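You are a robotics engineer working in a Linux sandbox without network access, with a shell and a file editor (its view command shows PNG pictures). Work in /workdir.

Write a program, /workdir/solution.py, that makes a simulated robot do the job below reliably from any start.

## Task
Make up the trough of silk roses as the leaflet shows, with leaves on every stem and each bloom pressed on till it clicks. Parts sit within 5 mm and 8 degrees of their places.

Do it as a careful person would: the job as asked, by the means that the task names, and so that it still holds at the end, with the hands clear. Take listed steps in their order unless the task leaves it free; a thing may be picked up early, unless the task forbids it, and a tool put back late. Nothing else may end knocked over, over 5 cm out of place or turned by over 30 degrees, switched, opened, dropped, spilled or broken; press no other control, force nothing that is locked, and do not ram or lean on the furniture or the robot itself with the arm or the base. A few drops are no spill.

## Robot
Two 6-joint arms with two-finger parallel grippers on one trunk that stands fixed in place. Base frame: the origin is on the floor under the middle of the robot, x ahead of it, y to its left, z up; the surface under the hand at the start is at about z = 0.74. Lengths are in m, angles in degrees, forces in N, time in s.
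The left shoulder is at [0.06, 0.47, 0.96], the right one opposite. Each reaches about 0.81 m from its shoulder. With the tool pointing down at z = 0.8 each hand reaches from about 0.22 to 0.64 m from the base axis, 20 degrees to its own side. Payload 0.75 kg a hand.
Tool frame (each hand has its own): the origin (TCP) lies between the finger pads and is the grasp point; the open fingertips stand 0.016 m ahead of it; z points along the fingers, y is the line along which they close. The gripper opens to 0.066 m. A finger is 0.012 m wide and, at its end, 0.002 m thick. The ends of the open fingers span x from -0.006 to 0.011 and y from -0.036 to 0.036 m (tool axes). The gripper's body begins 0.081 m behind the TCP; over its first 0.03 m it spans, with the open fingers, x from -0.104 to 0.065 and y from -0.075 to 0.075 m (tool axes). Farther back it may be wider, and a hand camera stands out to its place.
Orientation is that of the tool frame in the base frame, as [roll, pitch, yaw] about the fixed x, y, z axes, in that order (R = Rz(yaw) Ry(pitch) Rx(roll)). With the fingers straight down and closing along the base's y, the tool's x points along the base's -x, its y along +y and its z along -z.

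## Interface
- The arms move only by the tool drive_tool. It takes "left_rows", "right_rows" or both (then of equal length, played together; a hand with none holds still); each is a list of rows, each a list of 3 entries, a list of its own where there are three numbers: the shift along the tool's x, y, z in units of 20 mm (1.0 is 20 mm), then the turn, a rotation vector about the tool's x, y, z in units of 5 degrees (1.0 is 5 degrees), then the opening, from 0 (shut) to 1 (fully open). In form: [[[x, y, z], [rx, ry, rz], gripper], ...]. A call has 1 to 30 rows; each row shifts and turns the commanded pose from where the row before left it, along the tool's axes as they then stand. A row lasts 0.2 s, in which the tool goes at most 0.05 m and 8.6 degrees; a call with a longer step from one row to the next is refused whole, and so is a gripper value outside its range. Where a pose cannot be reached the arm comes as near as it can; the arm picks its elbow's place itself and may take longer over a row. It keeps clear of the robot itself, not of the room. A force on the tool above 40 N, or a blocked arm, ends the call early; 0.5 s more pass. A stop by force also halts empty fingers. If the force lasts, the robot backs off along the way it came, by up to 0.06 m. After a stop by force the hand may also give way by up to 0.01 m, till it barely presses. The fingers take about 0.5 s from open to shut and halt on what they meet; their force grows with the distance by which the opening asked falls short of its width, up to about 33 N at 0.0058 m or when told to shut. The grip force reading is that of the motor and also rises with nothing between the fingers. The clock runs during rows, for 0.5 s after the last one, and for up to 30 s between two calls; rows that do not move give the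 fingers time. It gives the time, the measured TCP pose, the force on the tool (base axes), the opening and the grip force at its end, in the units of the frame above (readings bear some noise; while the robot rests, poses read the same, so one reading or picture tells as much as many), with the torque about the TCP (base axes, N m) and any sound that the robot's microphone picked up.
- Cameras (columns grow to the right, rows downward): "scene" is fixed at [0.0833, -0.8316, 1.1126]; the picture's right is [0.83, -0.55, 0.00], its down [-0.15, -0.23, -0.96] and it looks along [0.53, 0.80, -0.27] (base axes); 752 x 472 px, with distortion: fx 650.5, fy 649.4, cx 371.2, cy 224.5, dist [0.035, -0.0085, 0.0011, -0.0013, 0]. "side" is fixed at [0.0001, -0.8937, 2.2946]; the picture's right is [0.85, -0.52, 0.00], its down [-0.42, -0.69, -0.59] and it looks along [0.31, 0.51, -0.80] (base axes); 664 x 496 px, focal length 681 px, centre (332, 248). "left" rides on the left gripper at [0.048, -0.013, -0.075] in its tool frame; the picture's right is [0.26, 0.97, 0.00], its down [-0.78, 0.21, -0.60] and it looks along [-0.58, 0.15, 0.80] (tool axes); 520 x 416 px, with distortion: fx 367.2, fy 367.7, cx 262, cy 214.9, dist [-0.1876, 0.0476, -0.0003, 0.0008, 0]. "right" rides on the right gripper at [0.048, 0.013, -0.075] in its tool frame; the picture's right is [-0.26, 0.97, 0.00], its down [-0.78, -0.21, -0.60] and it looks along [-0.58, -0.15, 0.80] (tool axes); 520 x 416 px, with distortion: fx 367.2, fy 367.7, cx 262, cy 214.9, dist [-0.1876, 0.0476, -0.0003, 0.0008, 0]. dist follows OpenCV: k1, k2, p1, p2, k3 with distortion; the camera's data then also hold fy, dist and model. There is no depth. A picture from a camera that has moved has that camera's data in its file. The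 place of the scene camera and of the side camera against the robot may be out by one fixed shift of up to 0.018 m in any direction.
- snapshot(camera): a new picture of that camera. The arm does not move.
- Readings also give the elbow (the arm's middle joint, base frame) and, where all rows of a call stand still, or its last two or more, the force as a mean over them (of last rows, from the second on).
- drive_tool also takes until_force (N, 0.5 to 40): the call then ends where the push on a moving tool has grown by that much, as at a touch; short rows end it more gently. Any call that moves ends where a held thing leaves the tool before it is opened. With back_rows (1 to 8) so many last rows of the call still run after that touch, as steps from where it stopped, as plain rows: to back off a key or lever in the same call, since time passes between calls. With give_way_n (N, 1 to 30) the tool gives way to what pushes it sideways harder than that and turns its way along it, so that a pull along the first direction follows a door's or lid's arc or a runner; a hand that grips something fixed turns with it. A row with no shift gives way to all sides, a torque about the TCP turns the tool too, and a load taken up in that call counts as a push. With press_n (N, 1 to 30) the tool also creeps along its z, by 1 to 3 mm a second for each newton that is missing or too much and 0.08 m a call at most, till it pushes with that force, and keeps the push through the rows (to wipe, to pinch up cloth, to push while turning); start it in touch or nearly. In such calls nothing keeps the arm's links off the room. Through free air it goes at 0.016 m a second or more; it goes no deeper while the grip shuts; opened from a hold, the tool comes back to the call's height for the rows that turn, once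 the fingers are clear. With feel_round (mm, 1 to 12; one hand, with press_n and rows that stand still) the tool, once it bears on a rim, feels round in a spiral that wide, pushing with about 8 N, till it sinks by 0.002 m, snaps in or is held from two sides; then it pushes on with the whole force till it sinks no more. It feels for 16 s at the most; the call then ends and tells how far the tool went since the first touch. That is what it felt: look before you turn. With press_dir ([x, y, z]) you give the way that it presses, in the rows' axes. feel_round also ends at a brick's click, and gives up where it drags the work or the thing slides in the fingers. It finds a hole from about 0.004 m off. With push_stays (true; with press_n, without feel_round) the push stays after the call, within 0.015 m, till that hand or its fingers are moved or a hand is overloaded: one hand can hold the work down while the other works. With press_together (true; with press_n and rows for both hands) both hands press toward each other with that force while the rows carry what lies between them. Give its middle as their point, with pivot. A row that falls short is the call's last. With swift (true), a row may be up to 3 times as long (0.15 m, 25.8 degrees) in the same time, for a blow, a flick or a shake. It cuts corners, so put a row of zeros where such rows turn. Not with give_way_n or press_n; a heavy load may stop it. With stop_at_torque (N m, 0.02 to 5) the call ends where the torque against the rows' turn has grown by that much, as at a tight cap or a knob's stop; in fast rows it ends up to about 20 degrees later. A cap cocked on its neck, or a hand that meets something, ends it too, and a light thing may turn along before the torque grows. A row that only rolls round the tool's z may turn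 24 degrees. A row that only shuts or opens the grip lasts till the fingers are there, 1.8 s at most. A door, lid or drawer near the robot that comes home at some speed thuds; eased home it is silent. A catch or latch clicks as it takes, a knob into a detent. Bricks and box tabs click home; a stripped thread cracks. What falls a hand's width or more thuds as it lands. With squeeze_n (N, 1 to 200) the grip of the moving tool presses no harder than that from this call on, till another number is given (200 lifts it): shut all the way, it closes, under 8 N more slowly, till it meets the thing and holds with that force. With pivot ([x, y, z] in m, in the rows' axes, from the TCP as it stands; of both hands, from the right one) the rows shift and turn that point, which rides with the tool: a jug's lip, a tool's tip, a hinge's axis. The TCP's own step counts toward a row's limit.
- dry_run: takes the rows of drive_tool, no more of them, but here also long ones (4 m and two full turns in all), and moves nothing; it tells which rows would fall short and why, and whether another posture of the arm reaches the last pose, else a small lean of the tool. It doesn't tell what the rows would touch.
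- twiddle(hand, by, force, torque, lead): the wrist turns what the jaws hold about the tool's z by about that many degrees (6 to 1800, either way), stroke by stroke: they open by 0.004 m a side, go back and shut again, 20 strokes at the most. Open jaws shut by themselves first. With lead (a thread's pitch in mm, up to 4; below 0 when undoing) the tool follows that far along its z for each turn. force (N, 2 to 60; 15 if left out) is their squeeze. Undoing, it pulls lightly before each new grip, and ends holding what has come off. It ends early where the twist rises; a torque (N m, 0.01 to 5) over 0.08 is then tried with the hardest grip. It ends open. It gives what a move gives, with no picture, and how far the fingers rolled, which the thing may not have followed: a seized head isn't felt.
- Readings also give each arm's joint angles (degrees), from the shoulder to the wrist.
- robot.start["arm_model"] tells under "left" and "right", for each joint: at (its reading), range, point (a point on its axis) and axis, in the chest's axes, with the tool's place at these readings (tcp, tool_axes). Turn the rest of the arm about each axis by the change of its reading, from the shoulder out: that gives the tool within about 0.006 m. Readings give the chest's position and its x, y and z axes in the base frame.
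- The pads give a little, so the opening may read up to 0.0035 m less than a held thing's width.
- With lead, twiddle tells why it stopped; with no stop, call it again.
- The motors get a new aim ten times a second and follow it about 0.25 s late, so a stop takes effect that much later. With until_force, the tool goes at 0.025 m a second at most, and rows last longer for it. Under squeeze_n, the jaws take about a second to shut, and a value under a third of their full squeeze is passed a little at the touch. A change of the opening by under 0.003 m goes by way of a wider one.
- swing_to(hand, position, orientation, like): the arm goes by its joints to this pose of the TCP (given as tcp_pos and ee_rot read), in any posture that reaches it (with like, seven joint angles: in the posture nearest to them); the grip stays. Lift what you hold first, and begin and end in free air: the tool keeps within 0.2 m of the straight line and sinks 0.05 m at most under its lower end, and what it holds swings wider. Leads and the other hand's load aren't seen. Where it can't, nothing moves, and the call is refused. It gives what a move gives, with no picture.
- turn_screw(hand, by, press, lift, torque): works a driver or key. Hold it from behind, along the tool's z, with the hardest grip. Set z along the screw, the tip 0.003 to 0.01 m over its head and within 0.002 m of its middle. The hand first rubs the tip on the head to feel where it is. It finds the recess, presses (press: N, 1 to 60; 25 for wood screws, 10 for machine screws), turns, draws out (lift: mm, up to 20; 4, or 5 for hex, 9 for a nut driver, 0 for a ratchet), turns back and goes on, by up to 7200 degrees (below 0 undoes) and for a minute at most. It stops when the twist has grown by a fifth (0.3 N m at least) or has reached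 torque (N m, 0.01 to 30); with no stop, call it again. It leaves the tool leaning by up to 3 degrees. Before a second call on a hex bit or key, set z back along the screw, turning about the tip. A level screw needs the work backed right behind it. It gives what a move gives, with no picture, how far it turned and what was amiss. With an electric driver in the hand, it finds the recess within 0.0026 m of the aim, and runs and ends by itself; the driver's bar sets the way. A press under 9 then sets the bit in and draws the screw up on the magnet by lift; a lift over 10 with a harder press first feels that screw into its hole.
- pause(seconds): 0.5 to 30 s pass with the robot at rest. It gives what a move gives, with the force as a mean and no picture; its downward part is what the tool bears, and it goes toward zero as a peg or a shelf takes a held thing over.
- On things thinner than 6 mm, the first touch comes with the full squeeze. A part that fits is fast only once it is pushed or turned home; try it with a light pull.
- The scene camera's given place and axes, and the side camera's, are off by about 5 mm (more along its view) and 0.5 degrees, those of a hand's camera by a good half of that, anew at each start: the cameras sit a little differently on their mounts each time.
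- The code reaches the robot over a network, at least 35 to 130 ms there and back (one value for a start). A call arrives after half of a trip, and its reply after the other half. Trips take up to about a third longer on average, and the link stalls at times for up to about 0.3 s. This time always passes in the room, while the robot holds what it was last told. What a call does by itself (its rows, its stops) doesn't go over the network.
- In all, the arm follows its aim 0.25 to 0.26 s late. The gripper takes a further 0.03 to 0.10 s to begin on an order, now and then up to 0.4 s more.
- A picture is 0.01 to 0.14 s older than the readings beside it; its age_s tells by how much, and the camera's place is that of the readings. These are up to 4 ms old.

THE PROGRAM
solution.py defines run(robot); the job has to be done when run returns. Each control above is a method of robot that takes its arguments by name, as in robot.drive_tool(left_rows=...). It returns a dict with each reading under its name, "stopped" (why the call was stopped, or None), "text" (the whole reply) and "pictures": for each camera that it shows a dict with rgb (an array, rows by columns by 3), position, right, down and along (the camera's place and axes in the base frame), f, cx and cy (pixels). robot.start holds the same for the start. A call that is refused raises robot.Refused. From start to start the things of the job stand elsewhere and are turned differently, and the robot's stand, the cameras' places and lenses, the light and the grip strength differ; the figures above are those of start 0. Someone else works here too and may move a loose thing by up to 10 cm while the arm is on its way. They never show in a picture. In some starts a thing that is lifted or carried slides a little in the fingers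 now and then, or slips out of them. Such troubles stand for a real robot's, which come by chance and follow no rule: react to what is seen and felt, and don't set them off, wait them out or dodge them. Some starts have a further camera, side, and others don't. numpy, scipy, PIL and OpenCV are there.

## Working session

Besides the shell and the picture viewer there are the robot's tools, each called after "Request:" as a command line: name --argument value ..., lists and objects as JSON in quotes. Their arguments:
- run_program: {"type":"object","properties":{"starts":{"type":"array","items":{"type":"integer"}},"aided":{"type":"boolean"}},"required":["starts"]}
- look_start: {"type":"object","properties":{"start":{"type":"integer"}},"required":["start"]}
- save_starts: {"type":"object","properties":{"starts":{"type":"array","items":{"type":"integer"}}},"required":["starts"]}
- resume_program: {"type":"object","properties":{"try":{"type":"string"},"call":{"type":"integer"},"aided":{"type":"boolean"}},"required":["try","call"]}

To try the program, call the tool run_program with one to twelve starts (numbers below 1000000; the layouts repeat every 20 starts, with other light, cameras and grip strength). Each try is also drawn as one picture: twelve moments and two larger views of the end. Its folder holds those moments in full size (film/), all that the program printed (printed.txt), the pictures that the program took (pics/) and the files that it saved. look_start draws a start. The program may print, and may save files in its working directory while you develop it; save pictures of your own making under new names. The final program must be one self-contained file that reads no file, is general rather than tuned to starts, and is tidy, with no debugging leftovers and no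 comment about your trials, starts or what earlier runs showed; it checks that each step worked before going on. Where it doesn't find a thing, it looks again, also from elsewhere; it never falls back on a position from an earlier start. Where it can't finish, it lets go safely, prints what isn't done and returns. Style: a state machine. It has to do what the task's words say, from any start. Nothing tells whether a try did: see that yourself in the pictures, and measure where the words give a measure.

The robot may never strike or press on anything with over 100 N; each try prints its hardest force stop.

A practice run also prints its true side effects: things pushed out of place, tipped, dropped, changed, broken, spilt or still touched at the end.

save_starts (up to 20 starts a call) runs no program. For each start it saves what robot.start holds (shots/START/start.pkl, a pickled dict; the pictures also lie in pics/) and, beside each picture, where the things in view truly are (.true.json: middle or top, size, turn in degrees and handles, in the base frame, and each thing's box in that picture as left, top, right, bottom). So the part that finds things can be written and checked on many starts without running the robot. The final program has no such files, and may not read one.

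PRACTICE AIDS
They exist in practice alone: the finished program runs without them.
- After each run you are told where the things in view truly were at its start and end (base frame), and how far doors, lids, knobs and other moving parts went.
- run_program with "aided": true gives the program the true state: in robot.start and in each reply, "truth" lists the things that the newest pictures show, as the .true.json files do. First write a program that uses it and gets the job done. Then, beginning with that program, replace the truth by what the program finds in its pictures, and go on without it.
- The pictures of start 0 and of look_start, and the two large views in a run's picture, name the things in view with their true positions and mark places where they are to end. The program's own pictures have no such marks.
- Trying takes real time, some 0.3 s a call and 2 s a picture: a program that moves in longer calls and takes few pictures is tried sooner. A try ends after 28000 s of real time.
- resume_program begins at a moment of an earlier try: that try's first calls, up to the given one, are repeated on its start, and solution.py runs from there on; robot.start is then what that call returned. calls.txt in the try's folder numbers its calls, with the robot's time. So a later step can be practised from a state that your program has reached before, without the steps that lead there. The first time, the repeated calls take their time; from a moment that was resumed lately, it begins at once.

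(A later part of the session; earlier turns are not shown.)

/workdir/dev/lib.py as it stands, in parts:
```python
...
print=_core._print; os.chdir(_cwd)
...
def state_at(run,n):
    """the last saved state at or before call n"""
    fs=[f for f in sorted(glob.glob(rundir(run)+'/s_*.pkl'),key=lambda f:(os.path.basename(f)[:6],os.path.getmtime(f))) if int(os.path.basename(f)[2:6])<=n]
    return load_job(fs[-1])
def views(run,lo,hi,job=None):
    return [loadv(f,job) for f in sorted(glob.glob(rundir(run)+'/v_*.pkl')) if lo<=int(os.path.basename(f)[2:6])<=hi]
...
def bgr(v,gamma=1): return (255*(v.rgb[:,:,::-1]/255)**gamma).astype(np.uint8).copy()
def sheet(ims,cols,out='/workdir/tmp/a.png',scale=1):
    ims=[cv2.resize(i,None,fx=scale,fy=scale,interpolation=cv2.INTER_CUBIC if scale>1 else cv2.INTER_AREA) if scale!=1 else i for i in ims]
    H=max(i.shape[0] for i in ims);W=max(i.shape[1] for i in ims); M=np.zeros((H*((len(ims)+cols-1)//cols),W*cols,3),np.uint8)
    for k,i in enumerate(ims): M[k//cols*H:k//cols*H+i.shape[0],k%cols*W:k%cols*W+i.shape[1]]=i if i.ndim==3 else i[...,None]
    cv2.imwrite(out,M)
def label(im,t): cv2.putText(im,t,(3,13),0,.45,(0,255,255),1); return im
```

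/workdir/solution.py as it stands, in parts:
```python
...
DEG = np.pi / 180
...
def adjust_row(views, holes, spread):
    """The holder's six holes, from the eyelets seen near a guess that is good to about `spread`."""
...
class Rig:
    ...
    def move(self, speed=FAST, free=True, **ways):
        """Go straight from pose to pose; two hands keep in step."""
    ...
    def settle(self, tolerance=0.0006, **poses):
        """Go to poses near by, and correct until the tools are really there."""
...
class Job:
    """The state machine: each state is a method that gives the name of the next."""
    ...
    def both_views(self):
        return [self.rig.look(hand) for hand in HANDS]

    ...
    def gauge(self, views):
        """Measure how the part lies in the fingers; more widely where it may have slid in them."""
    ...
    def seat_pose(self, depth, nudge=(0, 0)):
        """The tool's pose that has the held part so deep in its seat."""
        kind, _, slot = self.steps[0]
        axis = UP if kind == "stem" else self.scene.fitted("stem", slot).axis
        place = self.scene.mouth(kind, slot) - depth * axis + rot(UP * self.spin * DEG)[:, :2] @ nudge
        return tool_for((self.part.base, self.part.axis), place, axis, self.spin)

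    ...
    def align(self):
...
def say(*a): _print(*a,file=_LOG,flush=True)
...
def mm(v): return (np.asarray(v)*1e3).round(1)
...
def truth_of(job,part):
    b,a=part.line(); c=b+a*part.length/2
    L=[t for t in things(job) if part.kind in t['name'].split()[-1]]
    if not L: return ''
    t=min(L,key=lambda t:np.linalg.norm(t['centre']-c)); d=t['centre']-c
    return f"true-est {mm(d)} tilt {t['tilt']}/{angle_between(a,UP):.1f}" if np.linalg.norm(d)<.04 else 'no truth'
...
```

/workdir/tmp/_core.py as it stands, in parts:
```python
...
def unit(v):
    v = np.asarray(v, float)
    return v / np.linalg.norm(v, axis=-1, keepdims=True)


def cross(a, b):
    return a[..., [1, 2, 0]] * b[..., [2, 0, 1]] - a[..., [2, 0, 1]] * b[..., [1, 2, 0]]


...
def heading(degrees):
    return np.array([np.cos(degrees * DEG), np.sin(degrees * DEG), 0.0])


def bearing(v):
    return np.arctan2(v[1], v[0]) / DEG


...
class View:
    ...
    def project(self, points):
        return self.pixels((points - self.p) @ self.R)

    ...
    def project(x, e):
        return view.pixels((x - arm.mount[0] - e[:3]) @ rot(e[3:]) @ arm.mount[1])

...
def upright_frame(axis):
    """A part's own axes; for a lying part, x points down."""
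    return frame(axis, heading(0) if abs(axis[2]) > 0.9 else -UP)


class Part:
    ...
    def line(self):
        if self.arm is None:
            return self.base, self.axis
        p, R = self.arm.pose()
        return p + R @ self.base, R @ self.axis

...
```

```bash
cd /workdir/dev; sed -n '/^7[0-9] /,/^125 /p' ../runs/022_start117/log.txt | cut -c1-200 | head -24; cat > d11.py <<'EOF'
"""held stem and hole drawn into align views, by the state after align: d11.py run n_press"""
from lib import *
run=sys.argv[1]; ims=[]
for n in map(int,sys.argv[2:]):
    job=state_at(run,n); kind,_,slot=job.steps[0]
    for v in [v for v in views(run,n-9,n,job) if 'align' in v.name][-2:]:
        Z=3; im=cv2.resize(bgr(v,.7),None,fx=Z,fy=Z,interpolation=cv2.INTER_CUBIC)
        P=lambda x: tuple(int(round(c)) for c in (v.project(x)+.5)*Z-.5)
        p=job.part; arm=p.arm; q=arm.q; arm.q=v.d['qs'][arm.hand]; b,a=p.line(); arm.q=q; F=upright_frame(a)
        side=unit(cross(a,v.p-b))
        for z in np.arange(0,p.length,.003):
            for s in(-1,1): cv2.circle(im,P(b+z*a+s*.003*side),1,(255,255,0),-1)
        for h in job.scene.holes:
            for r in(.0034,.0066):
                for t in range(0,360,30): cv2.circle(im,P(h+r*heading(t)),1,(0,0,255),-1)
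        print(n,v.name,'dist',np.linalg.norm(v.p-b).round(3),'bearing',round(bearing(b-v.p)))
        c=np.clip(np.array(P(b)),[200,300],np.array(im.shape[1::-1])-[200,300]); ims.append(label(im[c[1]-300:c[1]+300,c[0]-200:c[0]+200].copy(),v.name))
sheet(ims,4)
EOF
python d11.py 022.117 94 178 ; cp ../tmp/a.png ../tmp/b.png;  python d11.py 022.112 94 170; python -c "
import cv2,numpy as np
cv2.imwrite('/workdir/tmp/a.png',np.vstack([cv2.imread('/workdir/tmp/b.png'),cv2.imread('/workdir/tmp/a.png')]))"
```

```text
78 choose->pick t=132 cpu 0.5 ('stem', 'short', 0) cost 0.9 from [0.55  0.343] left dip 22 spin -14 pass False q [ 13.  23. 138.   2. -48.   1.]
78 pick->approach t=150 cpu 0.4 w 0.0046 hold [-0.7  0.  -0.7] dip 22.0 
86 approach->align t=157 cpu 0.9 spin -11 [ 38.  29.  98.  69. -27. -53.] [ 42.  49.  48.  20.  52. -29.]
88 align->press t=164 cpu 0.2 w 0.0047 hold [-0.2  0.3  0.5] dip 21.0  views 2
94 press->align t=167 cpu 0.0 w 0.0047 hold [-0.2  0.3  0.5] dip 21.0  depth [-2.3  1.6  1.1]
95 align->press t=176 cpu 0.2 w 0.0047 hold [0.  0.2 0.8] dip 20.2  views 2
102 press->align t=178 cpu 0.0 w 0.0047 hold [0.  0.2 0.8] dip 20.2  depth [-1.5  1.3  1.6]
103 align->press t=184 cpu 0.2 w 0.0047 hold [-0.   0.5  1. ] dip 19.6  views 2
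107 press->align t=186 cpu 0.0 w 0.0047 hold [-0.   0.5  1. ] dip 19.6  depth [-3.9  1.3  1.5]
108 align->press t=194 cpu 0.2 w 0.0047 hold [-0.4  0.4  1. ] dip 18.5  views 2
114 press->release t=202 cpu 0.0 w 0.0047 hold [-0.4  0.4  1. ] dip 18.5  depth [ 1.4 -1.  40. ]
117 release->verify t=208 cpu 0.1 
123 verify->choose t=208 cpu 0.1 stem 0 views 2 top off [-2.3 -2.7 -0.8] foot [ 0.3 -0.7] bias [0. 0.]  | 
123 choose->pick t=208 cpu 0.2 ('stem', 'short', 5) cost 4.6 from [0.55  0.271] left dip 22 spin -12 pass True q [ 29.  18. 132.  28. -39. -13.]
123 pick->hand_over t=219 cpu 0.1 w 0.0047 hold [-0.4  0.   0. ] dip 22.0 
129 hand_over->approach t=247 cpu 1.3 w 0.0046 hold [-1.1  0.   0.1] dip 22.0 
143 approach->align t=256 cpu 0.3 spin 52 [52. 43. 59. -7. 45. 17.] [ 23.  29.  97. -66. -28.  56.]
147 align->press t=261 cpu 0.1 w 0.0046 hold [-1.  -0.2 -0.3] dip 21.2  views 2
152 press->release t=269 cpu 0.1 w 0.0046 hold [-1.  -0.2 -0.3] dip 21.2  depth [ 0.5  0.1 40.2]
155 release->verify t=274 cpu 0.1 
160 verify->choose t=274 cpu 0.1 stem 5 views 2 top off [ 1.5 -1.5 -0.8] foot [ 1.2 -1.2] bias [0. 0.]  | 
160 choose->pick t=274 cpu 0.4 ('stem', 'medium', 1) cost 1.0 from [0.552 0.417] left dip 22 spin -6 pass False q [  5.  22. 140.   2. -49.   1.]
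160 pick->approach t=294 cpu 0.9 w 0.0047 hold [-0.7  0.   0.7] dip 22.1 
169 approach->align t=307 cpu 0.5 spin -16 [ 42.  34.  90.  76. -26. -60.] [ 37.  51.  47.  26.  54. -41.]
94 0090_align_left dist 0.11 bearing -3
94 0091_align_right dist 0.247 bearing 63
178 0175_align_left dist 0.11 bearing -7
178 0176_align_right dist 0.207 bearing 68
94 0092_align_left dist 0.112 bearing -4
94 0093_align_right dist 0.247 bearing 63
170 0165_align_left dist 0.11 bearing -8
170 0166_align_right dist 0.21 bearing 69
```

View /workdir/tmp/a.png

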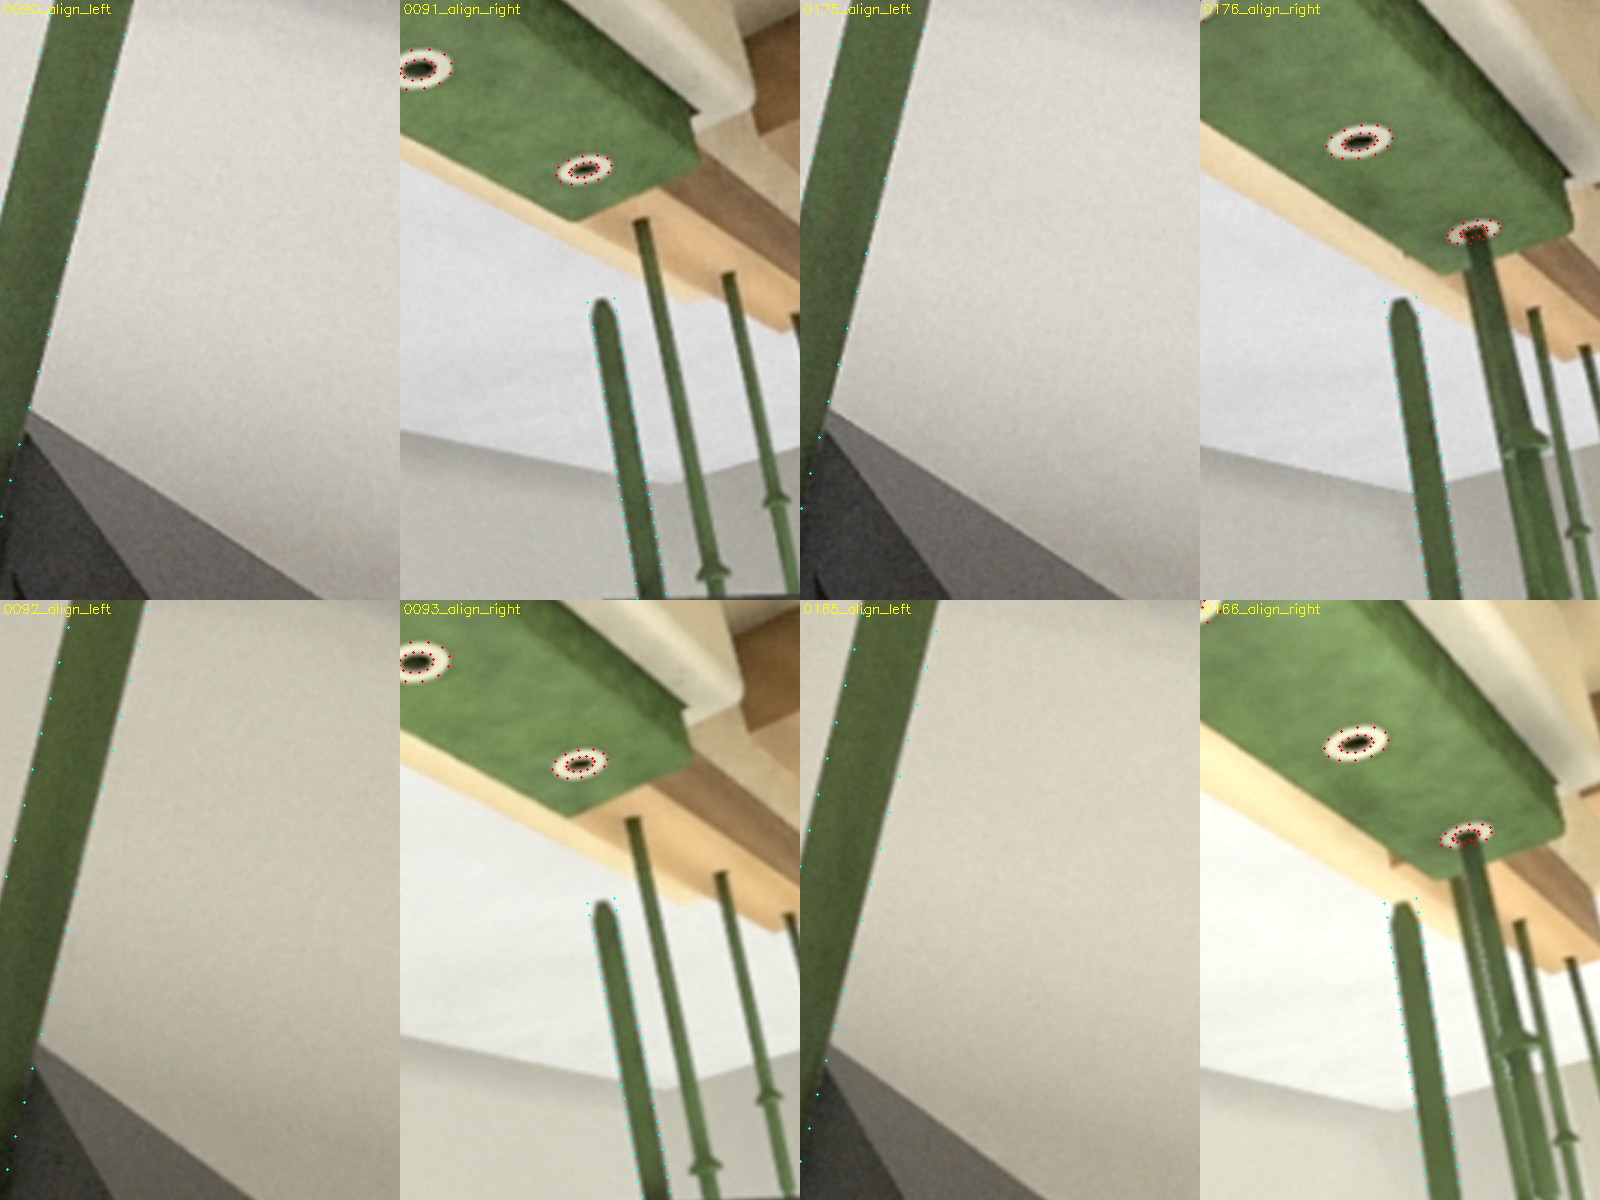

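```bash
cd /workdir/dev; cat mk.sh; cat > x4.py <<'EOF'
RESUME='/workdir/runs/022_start117/s_0088_align.pkl'
def experiment(job):
    rig,scene,part=job.rig,job.scene,job.part; hand=part.arm.hand; arm=part.arm
    def rep(tag):
        b,a=part.line(); say(tag,'foot-hole',mm(b-scene.holes[0]),'axis',mm(a[:2]),'hold',mm(part.base),'q',(arm.q/DEG).round(1),truth_of(job,part))
    job.align(); rep('aligned')
    for d in (-.004,-.004,-.012,-.02,-.035,-.05,-.035,-.02,-.012,-.004):
        rig.settle(**{hand:job.seat_pose(d)}); V=job.both_views(); rep(f'at {d} before'); job.gauge(V); rep('      after')
        say('   holes',mm(adjust_row(V,scene.holes,[.0007,.0007,.0003])[0][0]-scene.holes[0]),[mm(adjust_row([v],scene.holes,[.0007,.0007,.0003])[0][0]-scene.holes[0]) for v in V])
    rig.settle(**{hand:job.seat_pose(-.004)})
    for d in (0,.003,.006,.009):
        rig.move(.0035,False,**{hand:[job.seat_pose(d)]}); V=job.both_views(); rep(f'press {d}')
Job.work=lambda job,state: experiment(job)
EOF
./mk.sh x4.py 2>&1 || (cd /workdir; dev/mk.sh dev/x4.py); tail -3 /workdir/solution.py
```

```text
#!/bin/bash
cd /workdir; cat src/[a-y]_*.py dev/devbase.py "$@" > solution.py; python -c "import ast;ast.parse(open('solution.py').read())"
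cat: x4.py: No such file or directory
        else: job=Job(spy); job.work()
        _print('left',len(job.steps),'t',spy.t,*([mm(job.scene.lean(k))[:2] for k in range(6)] if not job.steps else [])); say('LEAN',*([mm(job.scene.lean(k))[:2] for k in range(6)] if not job.steps else [])); say('END left',len(job.steps),'t',spy.t,'wall',round(time.time()-spy.t0))
    except Exception: say(traceback.format_exc()); _print('EXC',traceback.format_exc()[-100:])
```

```bash
cd /workdir; dev/mk.sh dev/x4.py; tail -2 solution.py
```

```text
        rig.move(.0035,False,**{hand:[job.seat_pose(d)]}); V=job.both_views(); rep(f'press {d}')
Job.work=lambda job,state: experiment(job)
```

Request:
resume_program --try "022_start117" --call 88 --aided true

```text
start 117: the program ran to its end; ended at 217 s after 67 calls; force stops 0; side effects: rt stem0 is still touched; picture: runs/023_start117/film.png
truly, at the start (base frame, m): stoneware trough middle [0.58, 0.01, 0.778], turned -90.0 degrees; green stem holder middle [0.46, 0.01, 0.776], turned -90.0 degrees; short stem middle [0.55, 0.343, 0.822], turned -90.0 degrees; leaf whorl middle [0.47, 0.405, 0.758], turned -90.0 degrees; medium stem middle [0.551, 0.417, 0.838], turned -90.0 degrees; leaf whorl middle [0.47, 0.33, 0.758], turned -73.0 degrees; long stem middle [0.618, 0.415, 0.853], turned -90.0 degrees; leaf whorl middle [0.47, 0.255, 0.758], turned -56.0 degrees; long stem middle [0.621, 0.271, 0.852], turned -90.0 degrees; leaf whorl middle [0.44, -0.235, 0.758], turned -39.0 degrees; medium stem middle [0.621, 0.345, 0.838], turned -90.0 degrees; leaf whorl middle [0.44, -0.31, 0.758], turned -22.0 degrees; short stem middle [0.55, 0.271, 0.822], turned -90.0 degrees; leaf whorl middle [0.44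, -0.385, 0.758], turned -5.0 degrees; cream rose bloom middle [0.621, -0.235, 0.782], turned -90.0 degrees; red rose bloom middle [0.536, -0.388, 0.782], turned -40.0 degrees
truly, at the end (base frame, m): stoneware trough middle [0.58, 0.01, 0.778], turned -90.0 degrees; green stem holder middle [0.58, 0.009, 0.796], turned -90.0 degrees; short stem middle [0.58, 0.157, 0.893], turned -88.0 degrees; leaf whorl middle [0.47, 0.405, 0.758], turned -90.0 degrees; medium stem middle [0.551, 0.417, 0.838], turned -90.0 degrees; leaf whorl middle [0.47, 0.33, 0.758], turned -73.0 degrees; long stem middle [0.618, 0.415, 0.853], turned -90.0 degrees; leaf whorl middle [0.47, 0.255, 0.758], turned -56.0 degrees; long stem middle [0.62, 0.271, 0.852], turned -90.0 degrees; leaf whorl middle [0.44, -0.235, 0.758], turned -39.0 degrees; medium stem middle [0.621, 0.345, 0.838], turned -90.0 degrees; leaf whorl middle [0.44, -0.31, 0.758], turned -22.0 degrees; short stem middle [0.55, 0.271, 0.822], turned -90.0 degrees; leaf whorl middle [0.44, -0.385, 0.758], turned -5.0 degrees; cream rose bloom middle [0.621, -0.235, 0.782], turned -90.0 degrees; red rose bloom middle [0.536, -0.388, 0.782], turned -40.0 degrees
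left 18 t 216.4
```

```bash
cd /workdir; cut -c1-230 runs/023_start117/log.txt; cd dev; python - <<'EOF'
from lib import *
job=state_at('022.117',88); V=views('023.117',0,999,job); print([v.name for v in V][-10:]); ims=[]
for v in V[-10:]:
    if v.hand=='right':
        Z=5; c=v.project(job.scene.holes[0]).astype(int); im=bgr(v,.7)[c[1]-30:c[1]+50,c[0]-30:c[0]+30]; ims.append(label(cv2.resize(im,None,fx=Z,fy=Z,interpolation=cv2.INTER_CUBIC),v.name))
for v in V[-10:]:
    if v.hand=='left': ims.append(cv2.resize(bgr(v,.7),(300,240)))
sheet(ims,5)
T=V[-1].d['truth']; print([t for t in (T['things'] if isinstance(T,dict) else T) if 'short' in t['name'] or 'holder' in t['name']])
EOF
```

```text
aligned foot-hole [ 0.7 -0.3  4.4] axis [-2.1 -0.8] hold [72.6  0.1 32.1] q [ 38.2  32.3  99.6  60.1 -30.6 -42.2] true-est [-0.6 -0.8  0.8] tilt 0/0.1
at -0.004 before foot-hole [0.1 0.4 2.2] axis [ 1.5 -2.5] hold [72.6  0.1 32.1] q [ 38.2  32.5  99.7  60.2 -30.6 -42.2] true-est [-1.2 -0.4  1. ] tilt 0/0.2
      after foot-hole [-0.5  0.5  0.1] axis [ 2.3 -2.3] hold [74.8  0.  32.3] q [ 38.2  32.5  99.7  60.2 -30.6 -42.2] true-est [-0.7 -0.5  3.1] tilt 0/0.2
   holes [-0.3  0.3  0.1] [array([0., 0., 0.]), array([-0.3,  0.3,  0.1])]
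at -0.004 before foot-hole [ 0.1 -1.5  3.9] axis [-1.3  4.3] hold [74.8  0.  32.3] q [ 38.3  32.2  99.5  60.1 -30.4 -42.1] true-est [-0.1 -0.9  2.3] tilt 0/0.3
      after foot-hole [ 0.1 -1.5  4.1] axis [-1.5  4.8] hold [74.6  0.1 32.2] q [ 38.3  32.2  99.5  60.1 -30.4 -42.1] true-est [-0.  -1.   2.1] tilt 0/0.3
   holes [-0.5  0.3  0. ] [array([0., 0., 0.]), array([-0.5,  0.3,  0. ])]
at -0.012 before foot-hole [-0.1 -0.2 12.3] axis [-0.   1.1] hold [74.6  0.1 32.2] q [ 38.3  31.1  99.4  62.3 -29.9 -44.6] true-est [ 0.1 -0.   2.9] tilt 0/0.1
      after foot-hole [-0.3 -0.3  6.3] axis [0.9 2. ] hold [80.2 -0.  34.2] q [ 38.3  31.1  99.4  62.3 -29.9 -44.6] true-est [0.2 0.  8.9] tilt 0/0.1
   holes [-0.5  0.3  0. ] [array([0., 0., 0.]), array([-0.5,  0.3,  0. ])]
at -0.02 before foot-hole [ 0.3 -0.  20.2] axis [0.7 4.3] hold [80.2 -0.  34.2] q [ 38.2  29.6  98.9  65.5 -29.  -48.1] true-est [-0.4 -1.4  8. ] tilt 0/0.2
      after foot-hole [ 0.8 -0.2 25.8] axis [-0.6  4.9] hold [74.8 -0.1 32.6] q [ 38.2  29.6  98.9  65.5 -29.  -48.1] true-est [-0.8 -1.3  2.4] tilt 0/0.3
   holes [-0.4  0.3  0. ] [array([0., 0., 0.]), array([-0.4,  0.3,  0. ])]
at -0.035 before foot-hole [-0.2 -0.2 35.8] axis [-0.9  0.1] hold [74.8 -0.1 32.6] q [ 38.2  28.3  98.9  67.2 -28.1 -50.6] true-est [-0.7 -0.9  2.4] tilt 0/0.1
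      after foot-hole [-0.2  0.1 37.8] axis [-0.7 -0.6] hold [73.   0.2 31.9] q [ 38.2  28.3  98.9  67.2 -28.1 -50.6] true-est [-0.8 -1.2  0.4] tilt 0/0.1
   holes [-0.5  0.3  0. ] [array([0., 0., 0.]), array([-0.5,  0.3,  0. ])]
at -0.05 before foot-hole [-0.4 -0.1 49.3] axis [ 0.2 -3.6] hold [73.   0.2 31.9] q [ 38.4  27.1  98.2  71.1 -27.7 -54.8] true-est [-0.7 -0.8  0.9] tilt 0/0.2
      after foot-hole [ 0.  -0.2 49.6] axis [-0.1 -3.4] hold [72.6  0.2 32.2] q [ 38.4  27.1  98.2  71.1 -27.7 -54.8] true-est [-1.1 -0.7  0.6] tilt 0/0.2
   holes [-0.3  0.2  0. ] [array([0., 0., 0.]), array([-0.3,  0.2,  0. ])]
at -0.035 before foot-hole [ 0.9 -0.8 35.7] axis [-5.8  5.1] hold [72.6  0.2 32.2] q [ 38.2  28.6  99.   65.8 -28.5 -48.9] true-est [-0.6 -0.7  0.5] tilt 1/0.4
      after foot-hole [ 0.9 -0.8 35.9] axis [-6.1  5.1] hold [72.5  0.2 32.1] q [ 38.2  28.6  99.   65.8 -28.5 -48.9] true-est [-0.5 -0.7  0.4] tilt 1/0.5
   holes [-0.2  0.2  0. ] [array([0., 0., 0.]), array([-0.2,  0.2,  0. ])]
at -0.02 before foot-hole [ 0.1 -0.2 20.4] axis [-2.1  0.2] hold [72.5  0.2 32.1] q [ 38.2  30.3  99.4  63.1 -29.4 -45.8] true-est [-1.  -0.9  0.8] tilt 0/0.1
      after foot-hole [-0.1 -0.2 20. ] axis [-1.9  0.7] hold [72.9  0.1 32. ] q [ 38.2  30.3  99.4  63.1 -29.4 -45.8] true-est [-0.8 -1.   1.2] tilt 0/0.1
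   holes [-0.3  0.2  0. ] [array([0., 0., 0.]), array([-0.3,  0.2,  0. ])]
at -0.012 before foot-hole [-0.7  0.5 11.4] axis [ 4.9 -3.1] hold [72.9  0.1 32. ] q [ 38.3  31.3  99.4  62.7 -29.8 -45.1] true-est [-0.7 -0.5  0.9] tilt 0/0.3
      after foot-hole [-0.7  0.4  5.6] axis [ 5.3 -2.1] hold [78.3 -0.1 34.1] q [ 38.3  31.3  99.4  62.7 -29.8 -45.1] true-est [-0.7 -0.4  6.6] tilt 0/0.3
   holes [-0.2  0.2  0. ] [array([0., 0., 0.]), array([-0.2,  0.2,  0. ])]
at -0.004 before foot-hole [0.2 0.6 3.6] axis [ 1.5 -3.9] hold [78.3 -0.1 34.1] q [ 38.3  31.6  99.4  62.  -30.1 -44.5] true-est [-0.3 -0.5  6.6] tilt 0/0.2
      after foot-hole [0.2 0.6 3.3] axis [ 1.5 -3.6] hold [78.6 -0.1 34.2] q [ 38.3  31.6  99.4  62.  -30.1 -44.5] true-est [-0.3 -0.5  6.9] tilt 0/0.2
   holes [-0.2  0.2  0. ] [array([0., 0., 0.]), array([-0.2,  0.2,  0. ])]
press 0 foot-hole [-0.1 -0.2  0.9] axis [ 0.5 -1.4] hold [78.6 -0.1 34.2] q [ 38.3  31.9  99.6  61.  -30.3 -43.4] true-est [ 0.1 -0.9  7.3] tilt 0/0.1
press 0.003 foot-hole [ 0.5 -1.1 -1.3] axis [-3.3 -0.3] hold [78.6 -0.1 34.2] q [ 38.2  32.3  99.6  59.8 -30.5 -42.3] true-est [-0.3 -0.1  6.5] tilt 0/0.2
press 0.006 foot-hole [-0.3  1.1 -6.2] axis [ 1.2 -3.2] hold [78.6 -0.1 34.2] q [ 38.2  32.7  99.7  60.  -30.9 -42.1] true-est [-0.9 -1.   7.4] tilt 0/0.2
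press 0.009 foot-hole [ 0.4 -0.8 -7.2] axis [-3.4  2.7] hold [78.6 -0.1 34.2] q [ 38.2  33.   99.8  58.5 -31.  -40.6] true-est [-0.2 -0.6  6.4] tilt 0/0.2
LEAN
END left 18 t 216.4 wall 78
['0139__left', '0140__right', '0145__left', '0146__right', '0148__left', '0149__right', '0151__left', '0152__right', '0154__left', '0155__right']
[{'name': 'green stem holder', 'centre': [0.58, 0.009, 0.796], 'size': [0.35, 0.04, 0.055], 'yaw': -90.0, 'tilt': 0, 'foot_top_z': [0.769, 0.824]}, {'name': 'short stem', 'centre': [0.58, 0.157, 0.893], 'size': [0.011, 0.011, 0.139], 'yaw': -88.0, 'tilt': 0, 'foot_top_z': [0.824, 0.963]}, {'name': 'short stem', 'centre': [0.55, 0.271, 0.822], 'size': [0.011, 0.011, 0.139], 'yaw': -90.0, 'tilt': 0, 'foot_top_z': [0.753, 0.892]}]
```

View /workdir/tmp/a.png

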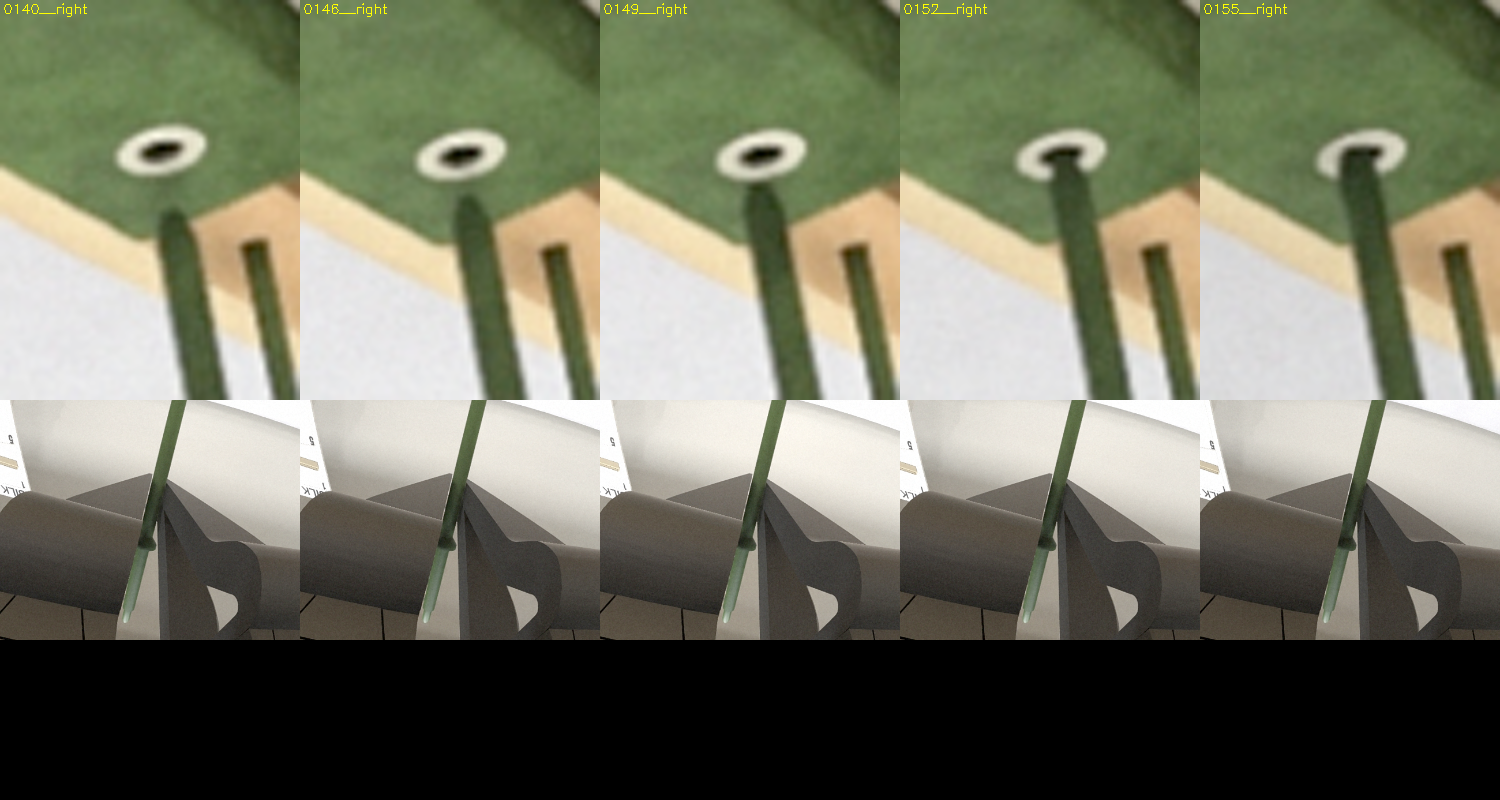

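```bash
cd /workdir/dev; sed -n '/^36[0-9] /,/^43[0-9] /p' ../runs/022_start114/log.txt | cut -c1-200 | head -24; sed -n '/^58[0-9] /,$p' ../runs/022_start114/log.txt | cut -c1-200 | head -20; python - <<'EOF'
from lib import *
V=views('022.114',372,420); print([v.name for v in V]); sheet([label(bgr(v,.8),v.name) for v in V[:2]+V[-6:]],4,scale=.75)
EOF
```

```text
367 approach->align t=674 cpu 0.3 spin 27 [ 37.  31.  77.  42.  31. -56.] [ 41.  31.  66. -19.  37.  21.]
371 align->press t=682 cpu 0.2 w 0.0114 hold [-0.1  0.   0.3] dip 42.1  views 2
378 press->align t=689 cpu 0.1 w 0.0114 hold [-0.1  0.   0.3] dip 42.1  depth [ 0.  -3.3 35.9]
381 align->press t=698 cpu 0.2 w 0.0114 hold [-0.1  0.   0.3] dip 42.1  views 2
388 press->align t=706 cpu 0.1 w 0.0114 hold [-0.1  0.   0.3] dip 42.1  depth [-0.2 -1.6 35.9]
391 align->press t=711 cpu 0.1 w 0.0114 hold [-0.1  0.   0.3] dip 42.1  views 2
395 press->align t=718 cpu 0.1 w 0.0114 hold [-0.1  0.   0.3] dip 42.1  depth [-1.4 -2.6 35.9]
398 align->press t=727 cpu 0.1 w 0.0114 hold [-0.1  0.   0.3] dip 42.1  views 2
PRINT press: the leaf whorl won't go home
405 press->recover t=735 cpu 0.1 w 0.0114 hold [-0.1  0.   0.3] dip 42.1  depth [ 0.9 -1.7 35.8]
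408 recover->approach t=744 cpu 0.2 w 0.0114 hold [-0.1  0.   0.3] dip 42.1 
413 approach->align t=750 cpu 0.3 spin 26 [ 35.  25.  85.  46.  30. -61.] [ 40.  32.  65. -18.  37.  21.]
415 align->press t=756 cpu 0.2 w 0.0114 hold [-0.1  0.   0.3] dip 42.1  views 2
421 press->release t=764 cpu 0.1 w 0.0114 hold [-0.1  0.   0.3] dip 42.1  depth [-0.5 -3.6 36.1]
424 release->verify t=772 cpu 0.1 
431 verify->choose t=772 cpu 0.1 whorl 4 views 2 top off [ 2.7  0.1 -1. ] foot [0.9 0.2] bias [0. 0.]  | 
583 press->release t=1053 cpu 0.1 w 0.0106 hold [-1.5 -0.  -0.9] dip -12.2  depth [-0.   0.8  9. ]
586 release->verify t=1060 cpu 0.1 
592 verify->choose t=1060 cpu 0.0 bloom 1 views 2 top off [-1.1 -2.9 -0. ] foot [-1.   0.3] bias [0. 0.]  | 
592 choose->pick t=1060 cpu 0.6 ('bloom', 'red', 4) cost 1.2 from [ 0.62  -0.312] right dip 50 spin 66 pass False q [  2.  40.  82.  47.  51. -96.]
592 pick->approach t=1075 cpu 0.3 w 0.0512 hold [0.9 0.  1.4] dip 49.8 
   call 599 drive_tool t 1079.1 | stopped in row 17 (right hand): the held thing left the tool; the commanded pose is now the measured one | ['heard: thud', 'stopped in row 17 (right hand): the held t
PRINT approach: stopped in row 17 (right hand): the held thing left the tool; the commanded pose is now the measured one
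598 approach->recover t=1079 cpu 0.4 w 0.0253 hold [0.9 0.  1.4] dip 49.8 
599 recover->search t=1095 cpu 0.4 
607 search->choose t=1212 cpu 14.4 
PRINT choose: no red bloom is found
681 choose->recover t=1212 cpu 0.0 
681 recover->search t=1228 cpu 0.1 
686 search->choose t=1346 cpu 14.3 
PRINT choose: no red bloom is found
760 choose->recover t=1346 cpu 0.0 
760 recover->search t=1362 cpu 0.1 
765 search->choose t=1479 cpu 13.5 
PRINT choose: no red bloom is found
839 choose->recover t=1479 cpu 0.0 
['0373_align_left', '0374_align_right', '0383_align_left', '0384_align_right', '0393_align_left', '0394_align_right', '0400_align_left', '0401_align_right', '0417_align_left', '0418_align_right']
```

View /workdir/tmp/a.png

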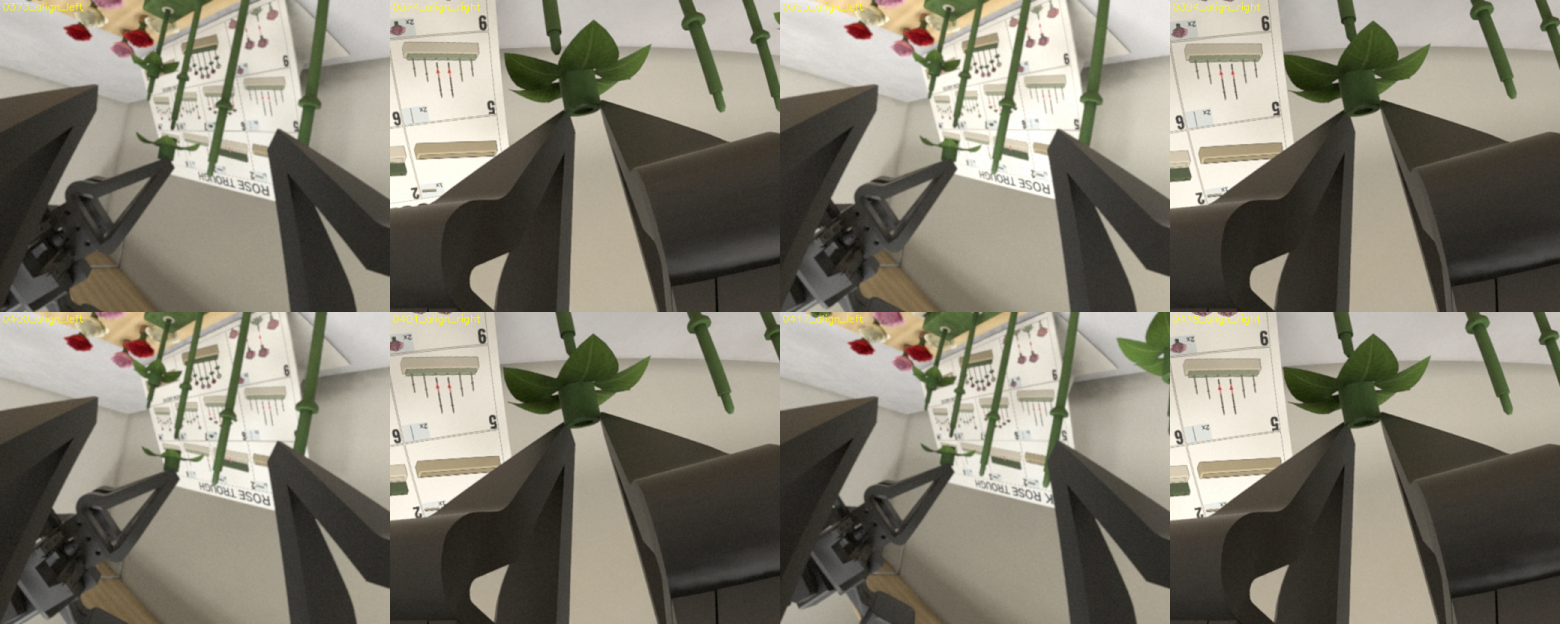

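```bash
cd /workdir/dev; python - <<'EOF'
from lib import *
V=views('022.114',607,681); print(len(V)); sheet([label(bgr(v,.8),v.name) for v in V if v.hand=='right'][:16],4,scale=.75)
EOF
ls ../runs/022_start114/film | head -30; grep -h "thud\|left the tool\|slipped" ../runs/0[01]*/log.txt ../runs/02*/log.txt | cut -c1-150 | head -20; grep -l "thud\|left the tool\|slipped" ../runs/0*/log.txt
```

```text
36
00_0s.png
01_55s.png
02_128s.png
03_208s.png
04_294s.png
05_468s.png
06_642s.png
07_932s.png
08_1093s.png
09_1346s.png
10_1572s.png
11_1893s.png
   call 209 drive_tool t 301.9 | None | ['heard: thud']
   call 599 drive_tool t 1079.1 | stopped in row 17 (right hand): the held thing left the tool; the commanded pose is now the measured one | ['heard: 
PRINT approach: stopped in row 17 (right hand): the held thing left the tool; the commanded pose is now the measured one
../runs/010_start0/log.txt
../runs/022_start114/log.txt
```

View /workdir/tmp/a.png

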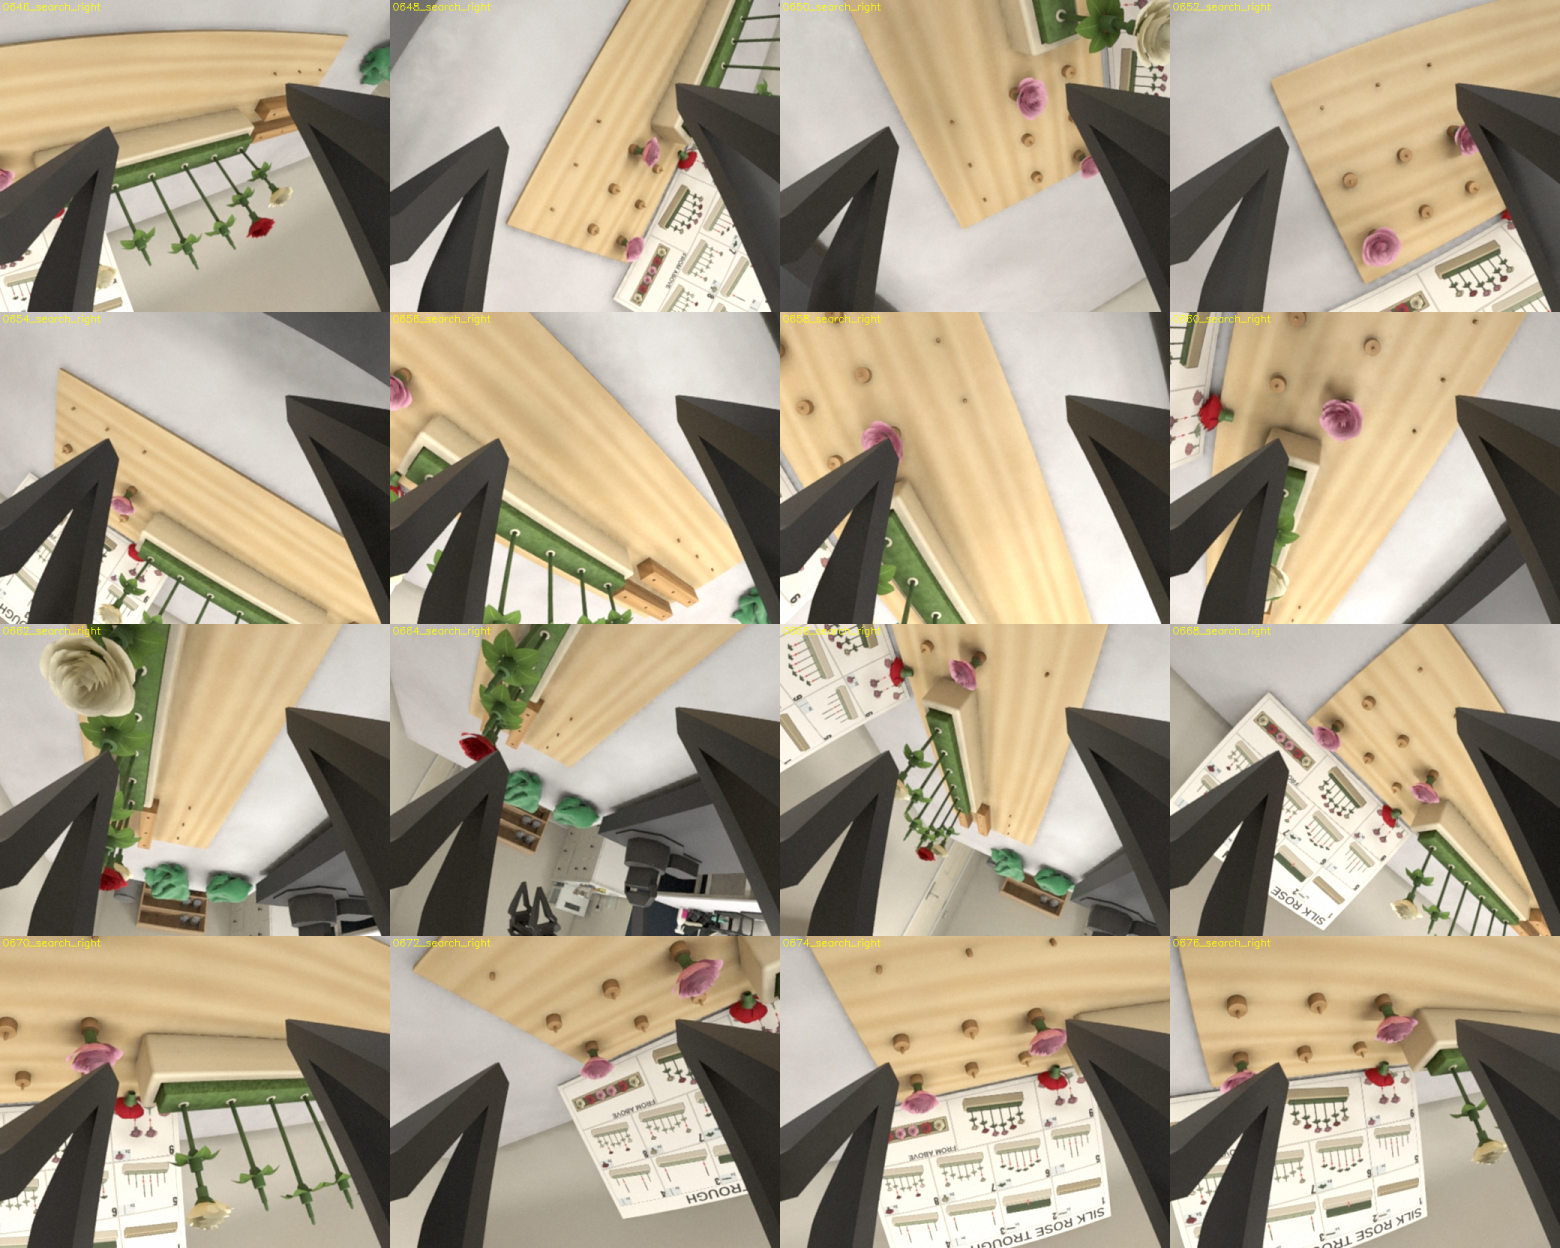

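```bash
cd /workdir; ls runs/022_start109 | grep -v "^[sv]_0\|^[sv]_1"; ls runs/022_start109/pics | head -5; ls runs/022_start109/film; grep -h "LEAN" runs/022_start*/log.txt; tail -32 runs/022_start109/log.txt | cut -c1-150 | grep "verify\|straighten"; du -sh runs; df -h . | tail -1
```

```text
calls.txt
film
film.png
log.txt
pics
printed.txt
solution.py
000_left.json
000_left.png
000_right.json
000_right.png
000_scene.json
00_0s.png
01_41s.png
02_114s.png
03_164s.png
04_232s.png
05_331s.png
06_509s.png
07_704s.png
08_919s.png
09_1077s.png
10_1263s.png
11_1457s.png
LEAN [1.2 0.3] [ 0.3 -0.3] [ 2.5 -2.1] [2.8 1.1] [-0.6 -1.2] [0.9 3. ]
LEAN [0.2 2.8] [ 2.2 -1.3] [-0.2  1.6] [-4.  -0.5] [-1.8 -0.2] [1.1 2.3]
LEAN
LEAN [-2.  -0.1] [-3.4 -0.1] [1.2 1.2] [ 1.  -0.9] [-3.7  0.2] [0.2 2.5]
LEAN [-2.9 -1.2] [0.9 0.6] [ 2.5 -0.1] [-1.1  0.2] [1.1 0.5] [-2.1  2.8]
LEAN
LEAN [1.  0.1] [ 0.6 -3. ] [-0.2  0. ] [-0.5 -2.5] [-1.2  1.5] [-0.4  1.9]
LEAN [-0.8  2.2] [2.7 1.2] [ 1.1 -0.5] [ 0.4 -1.4] [-0.1  2.1] [-1.4 -1.7]
LEAN
LEAN
LEAN [-2.3  0.1] [-1.9 -2.5] [-0.1  1.5] [2.5 2. ] [0.6 1.5] [1.1 0.9]
LEAN [ 2.1 -1.3] [ 2.1 -0.8] [ 2.2 -0.8] [-0.1 -0.4] [ 1.6 -0.2] [ 1.4 -0.8]
711 verify->straighten t=1314 cpu 0.0 bloom 3 views 2 top off [-4.4  2.7 -0.1] foot [-0.2 -0.1] bias [1.2 0.1]  | 
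711 straighten->release t=1338 cpu 0.5 w 0.0105 hold [ 0.9  0.  -0. ] dip -12.0 
720 release->verify t=1344 cpu 0.1 
726 verify->choose t=1352 cpu 0.4 bloom 3 views 3 top off [ 0.7 -0.7 -0. ] foot [ 0.5 -0.5] bias [0. 0.]  | 
730 choose->verify t=1352 cpu 0.0 
730 verify->choose t=1359 cpu 0.3 bloom 4 views 2 top off [-2.6  0.4 -0. ] foot [ 0.3 -0.3] bias [0. 0.]  | 
734 choose->verify t=1359 cpu 0.0 
734 verify->straighten t=1367 cpu 0.7 bloom 5 views 2 top off [ 3.9 -3.2 -0.1] foot [ 0.6 -0.2] bias [0. 0.]  | 
738 straighten->release t=1382 cpu 0.5 w 0.0112 hold [-0.8  0.  -0.4] dip -11.9 
744 release->verify t=1388 cpu 0.1 
750 verify->straighten t=1388 cpu 0.0 bloom 5 views 2 top off [-0.3  3.  -0. ] foot [-0.4  0.1] bias [0. 0.]  | 
750 straighten->release t=1400 cpu 0.1 w 0.0112 hold [ 0.2  0.  -0. ] dip -12.0 
755 release->verify t=1408 cpu 0.1 
762 verify->choose t=1408 cpu 0.0 bloom 5 views 2 top off [ 0.4  2.3 -0. ] foot [-0.2  0. ] bias [0. 0.]  | 
762 choose->verify t=1408 cpu 0.0 
762 verify->choose t=1415 cpu 0.5 bloom 0 views 2 top off [-1.9 -0.1 -0. ] foot [-0.1 -0. ] bias [0. 0.]  | 
766 choose->verify t=1415 cpu 0.0 
766 verify->choose t=1426 cpu 0.7 bloom 1 views 2 top off [-3.2 -0.1 -0. ] foot [-0.2  0.1] bias [0. 0.]  | 
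772 choose->verify t=1426 cpu 0.0 
772 verify->choose t=1430 cpu 0.3 bloom 2 views 2 top off [ 1.2  1.1 -0. ] foot [0.1 0.3] bias [0. 0.]  | 
776 choose->verify t=1430 cpu 0.0 
776 verify->choose t=1435 cpu 0.3 bloom 3 views 2 top off [ 0.9 -0.9 -0. ] foot [ 0.7 -0.9] bias [0. 0.]  | 
780 choose->verify t=1435 cpu 0.0 
780 verify->choose t=1441 cpu 0.3 bloom 4 views 2 top off [-3.4  0.2 -0. ] foot [ 0.1 -0.3] bias [0. 0.]  | 
784 choose->verify t=1441 cpu 0.0 
784 verify->choose t=1448 cpu 0.3 bloom 5 views 2 top off [ 0.1  2.2 -0. ] foot [-0.4 -0.1] bias [0. 0.]  | 
3.9G	runs
/dev/vda        252G  5.5G   76G   7% /
```

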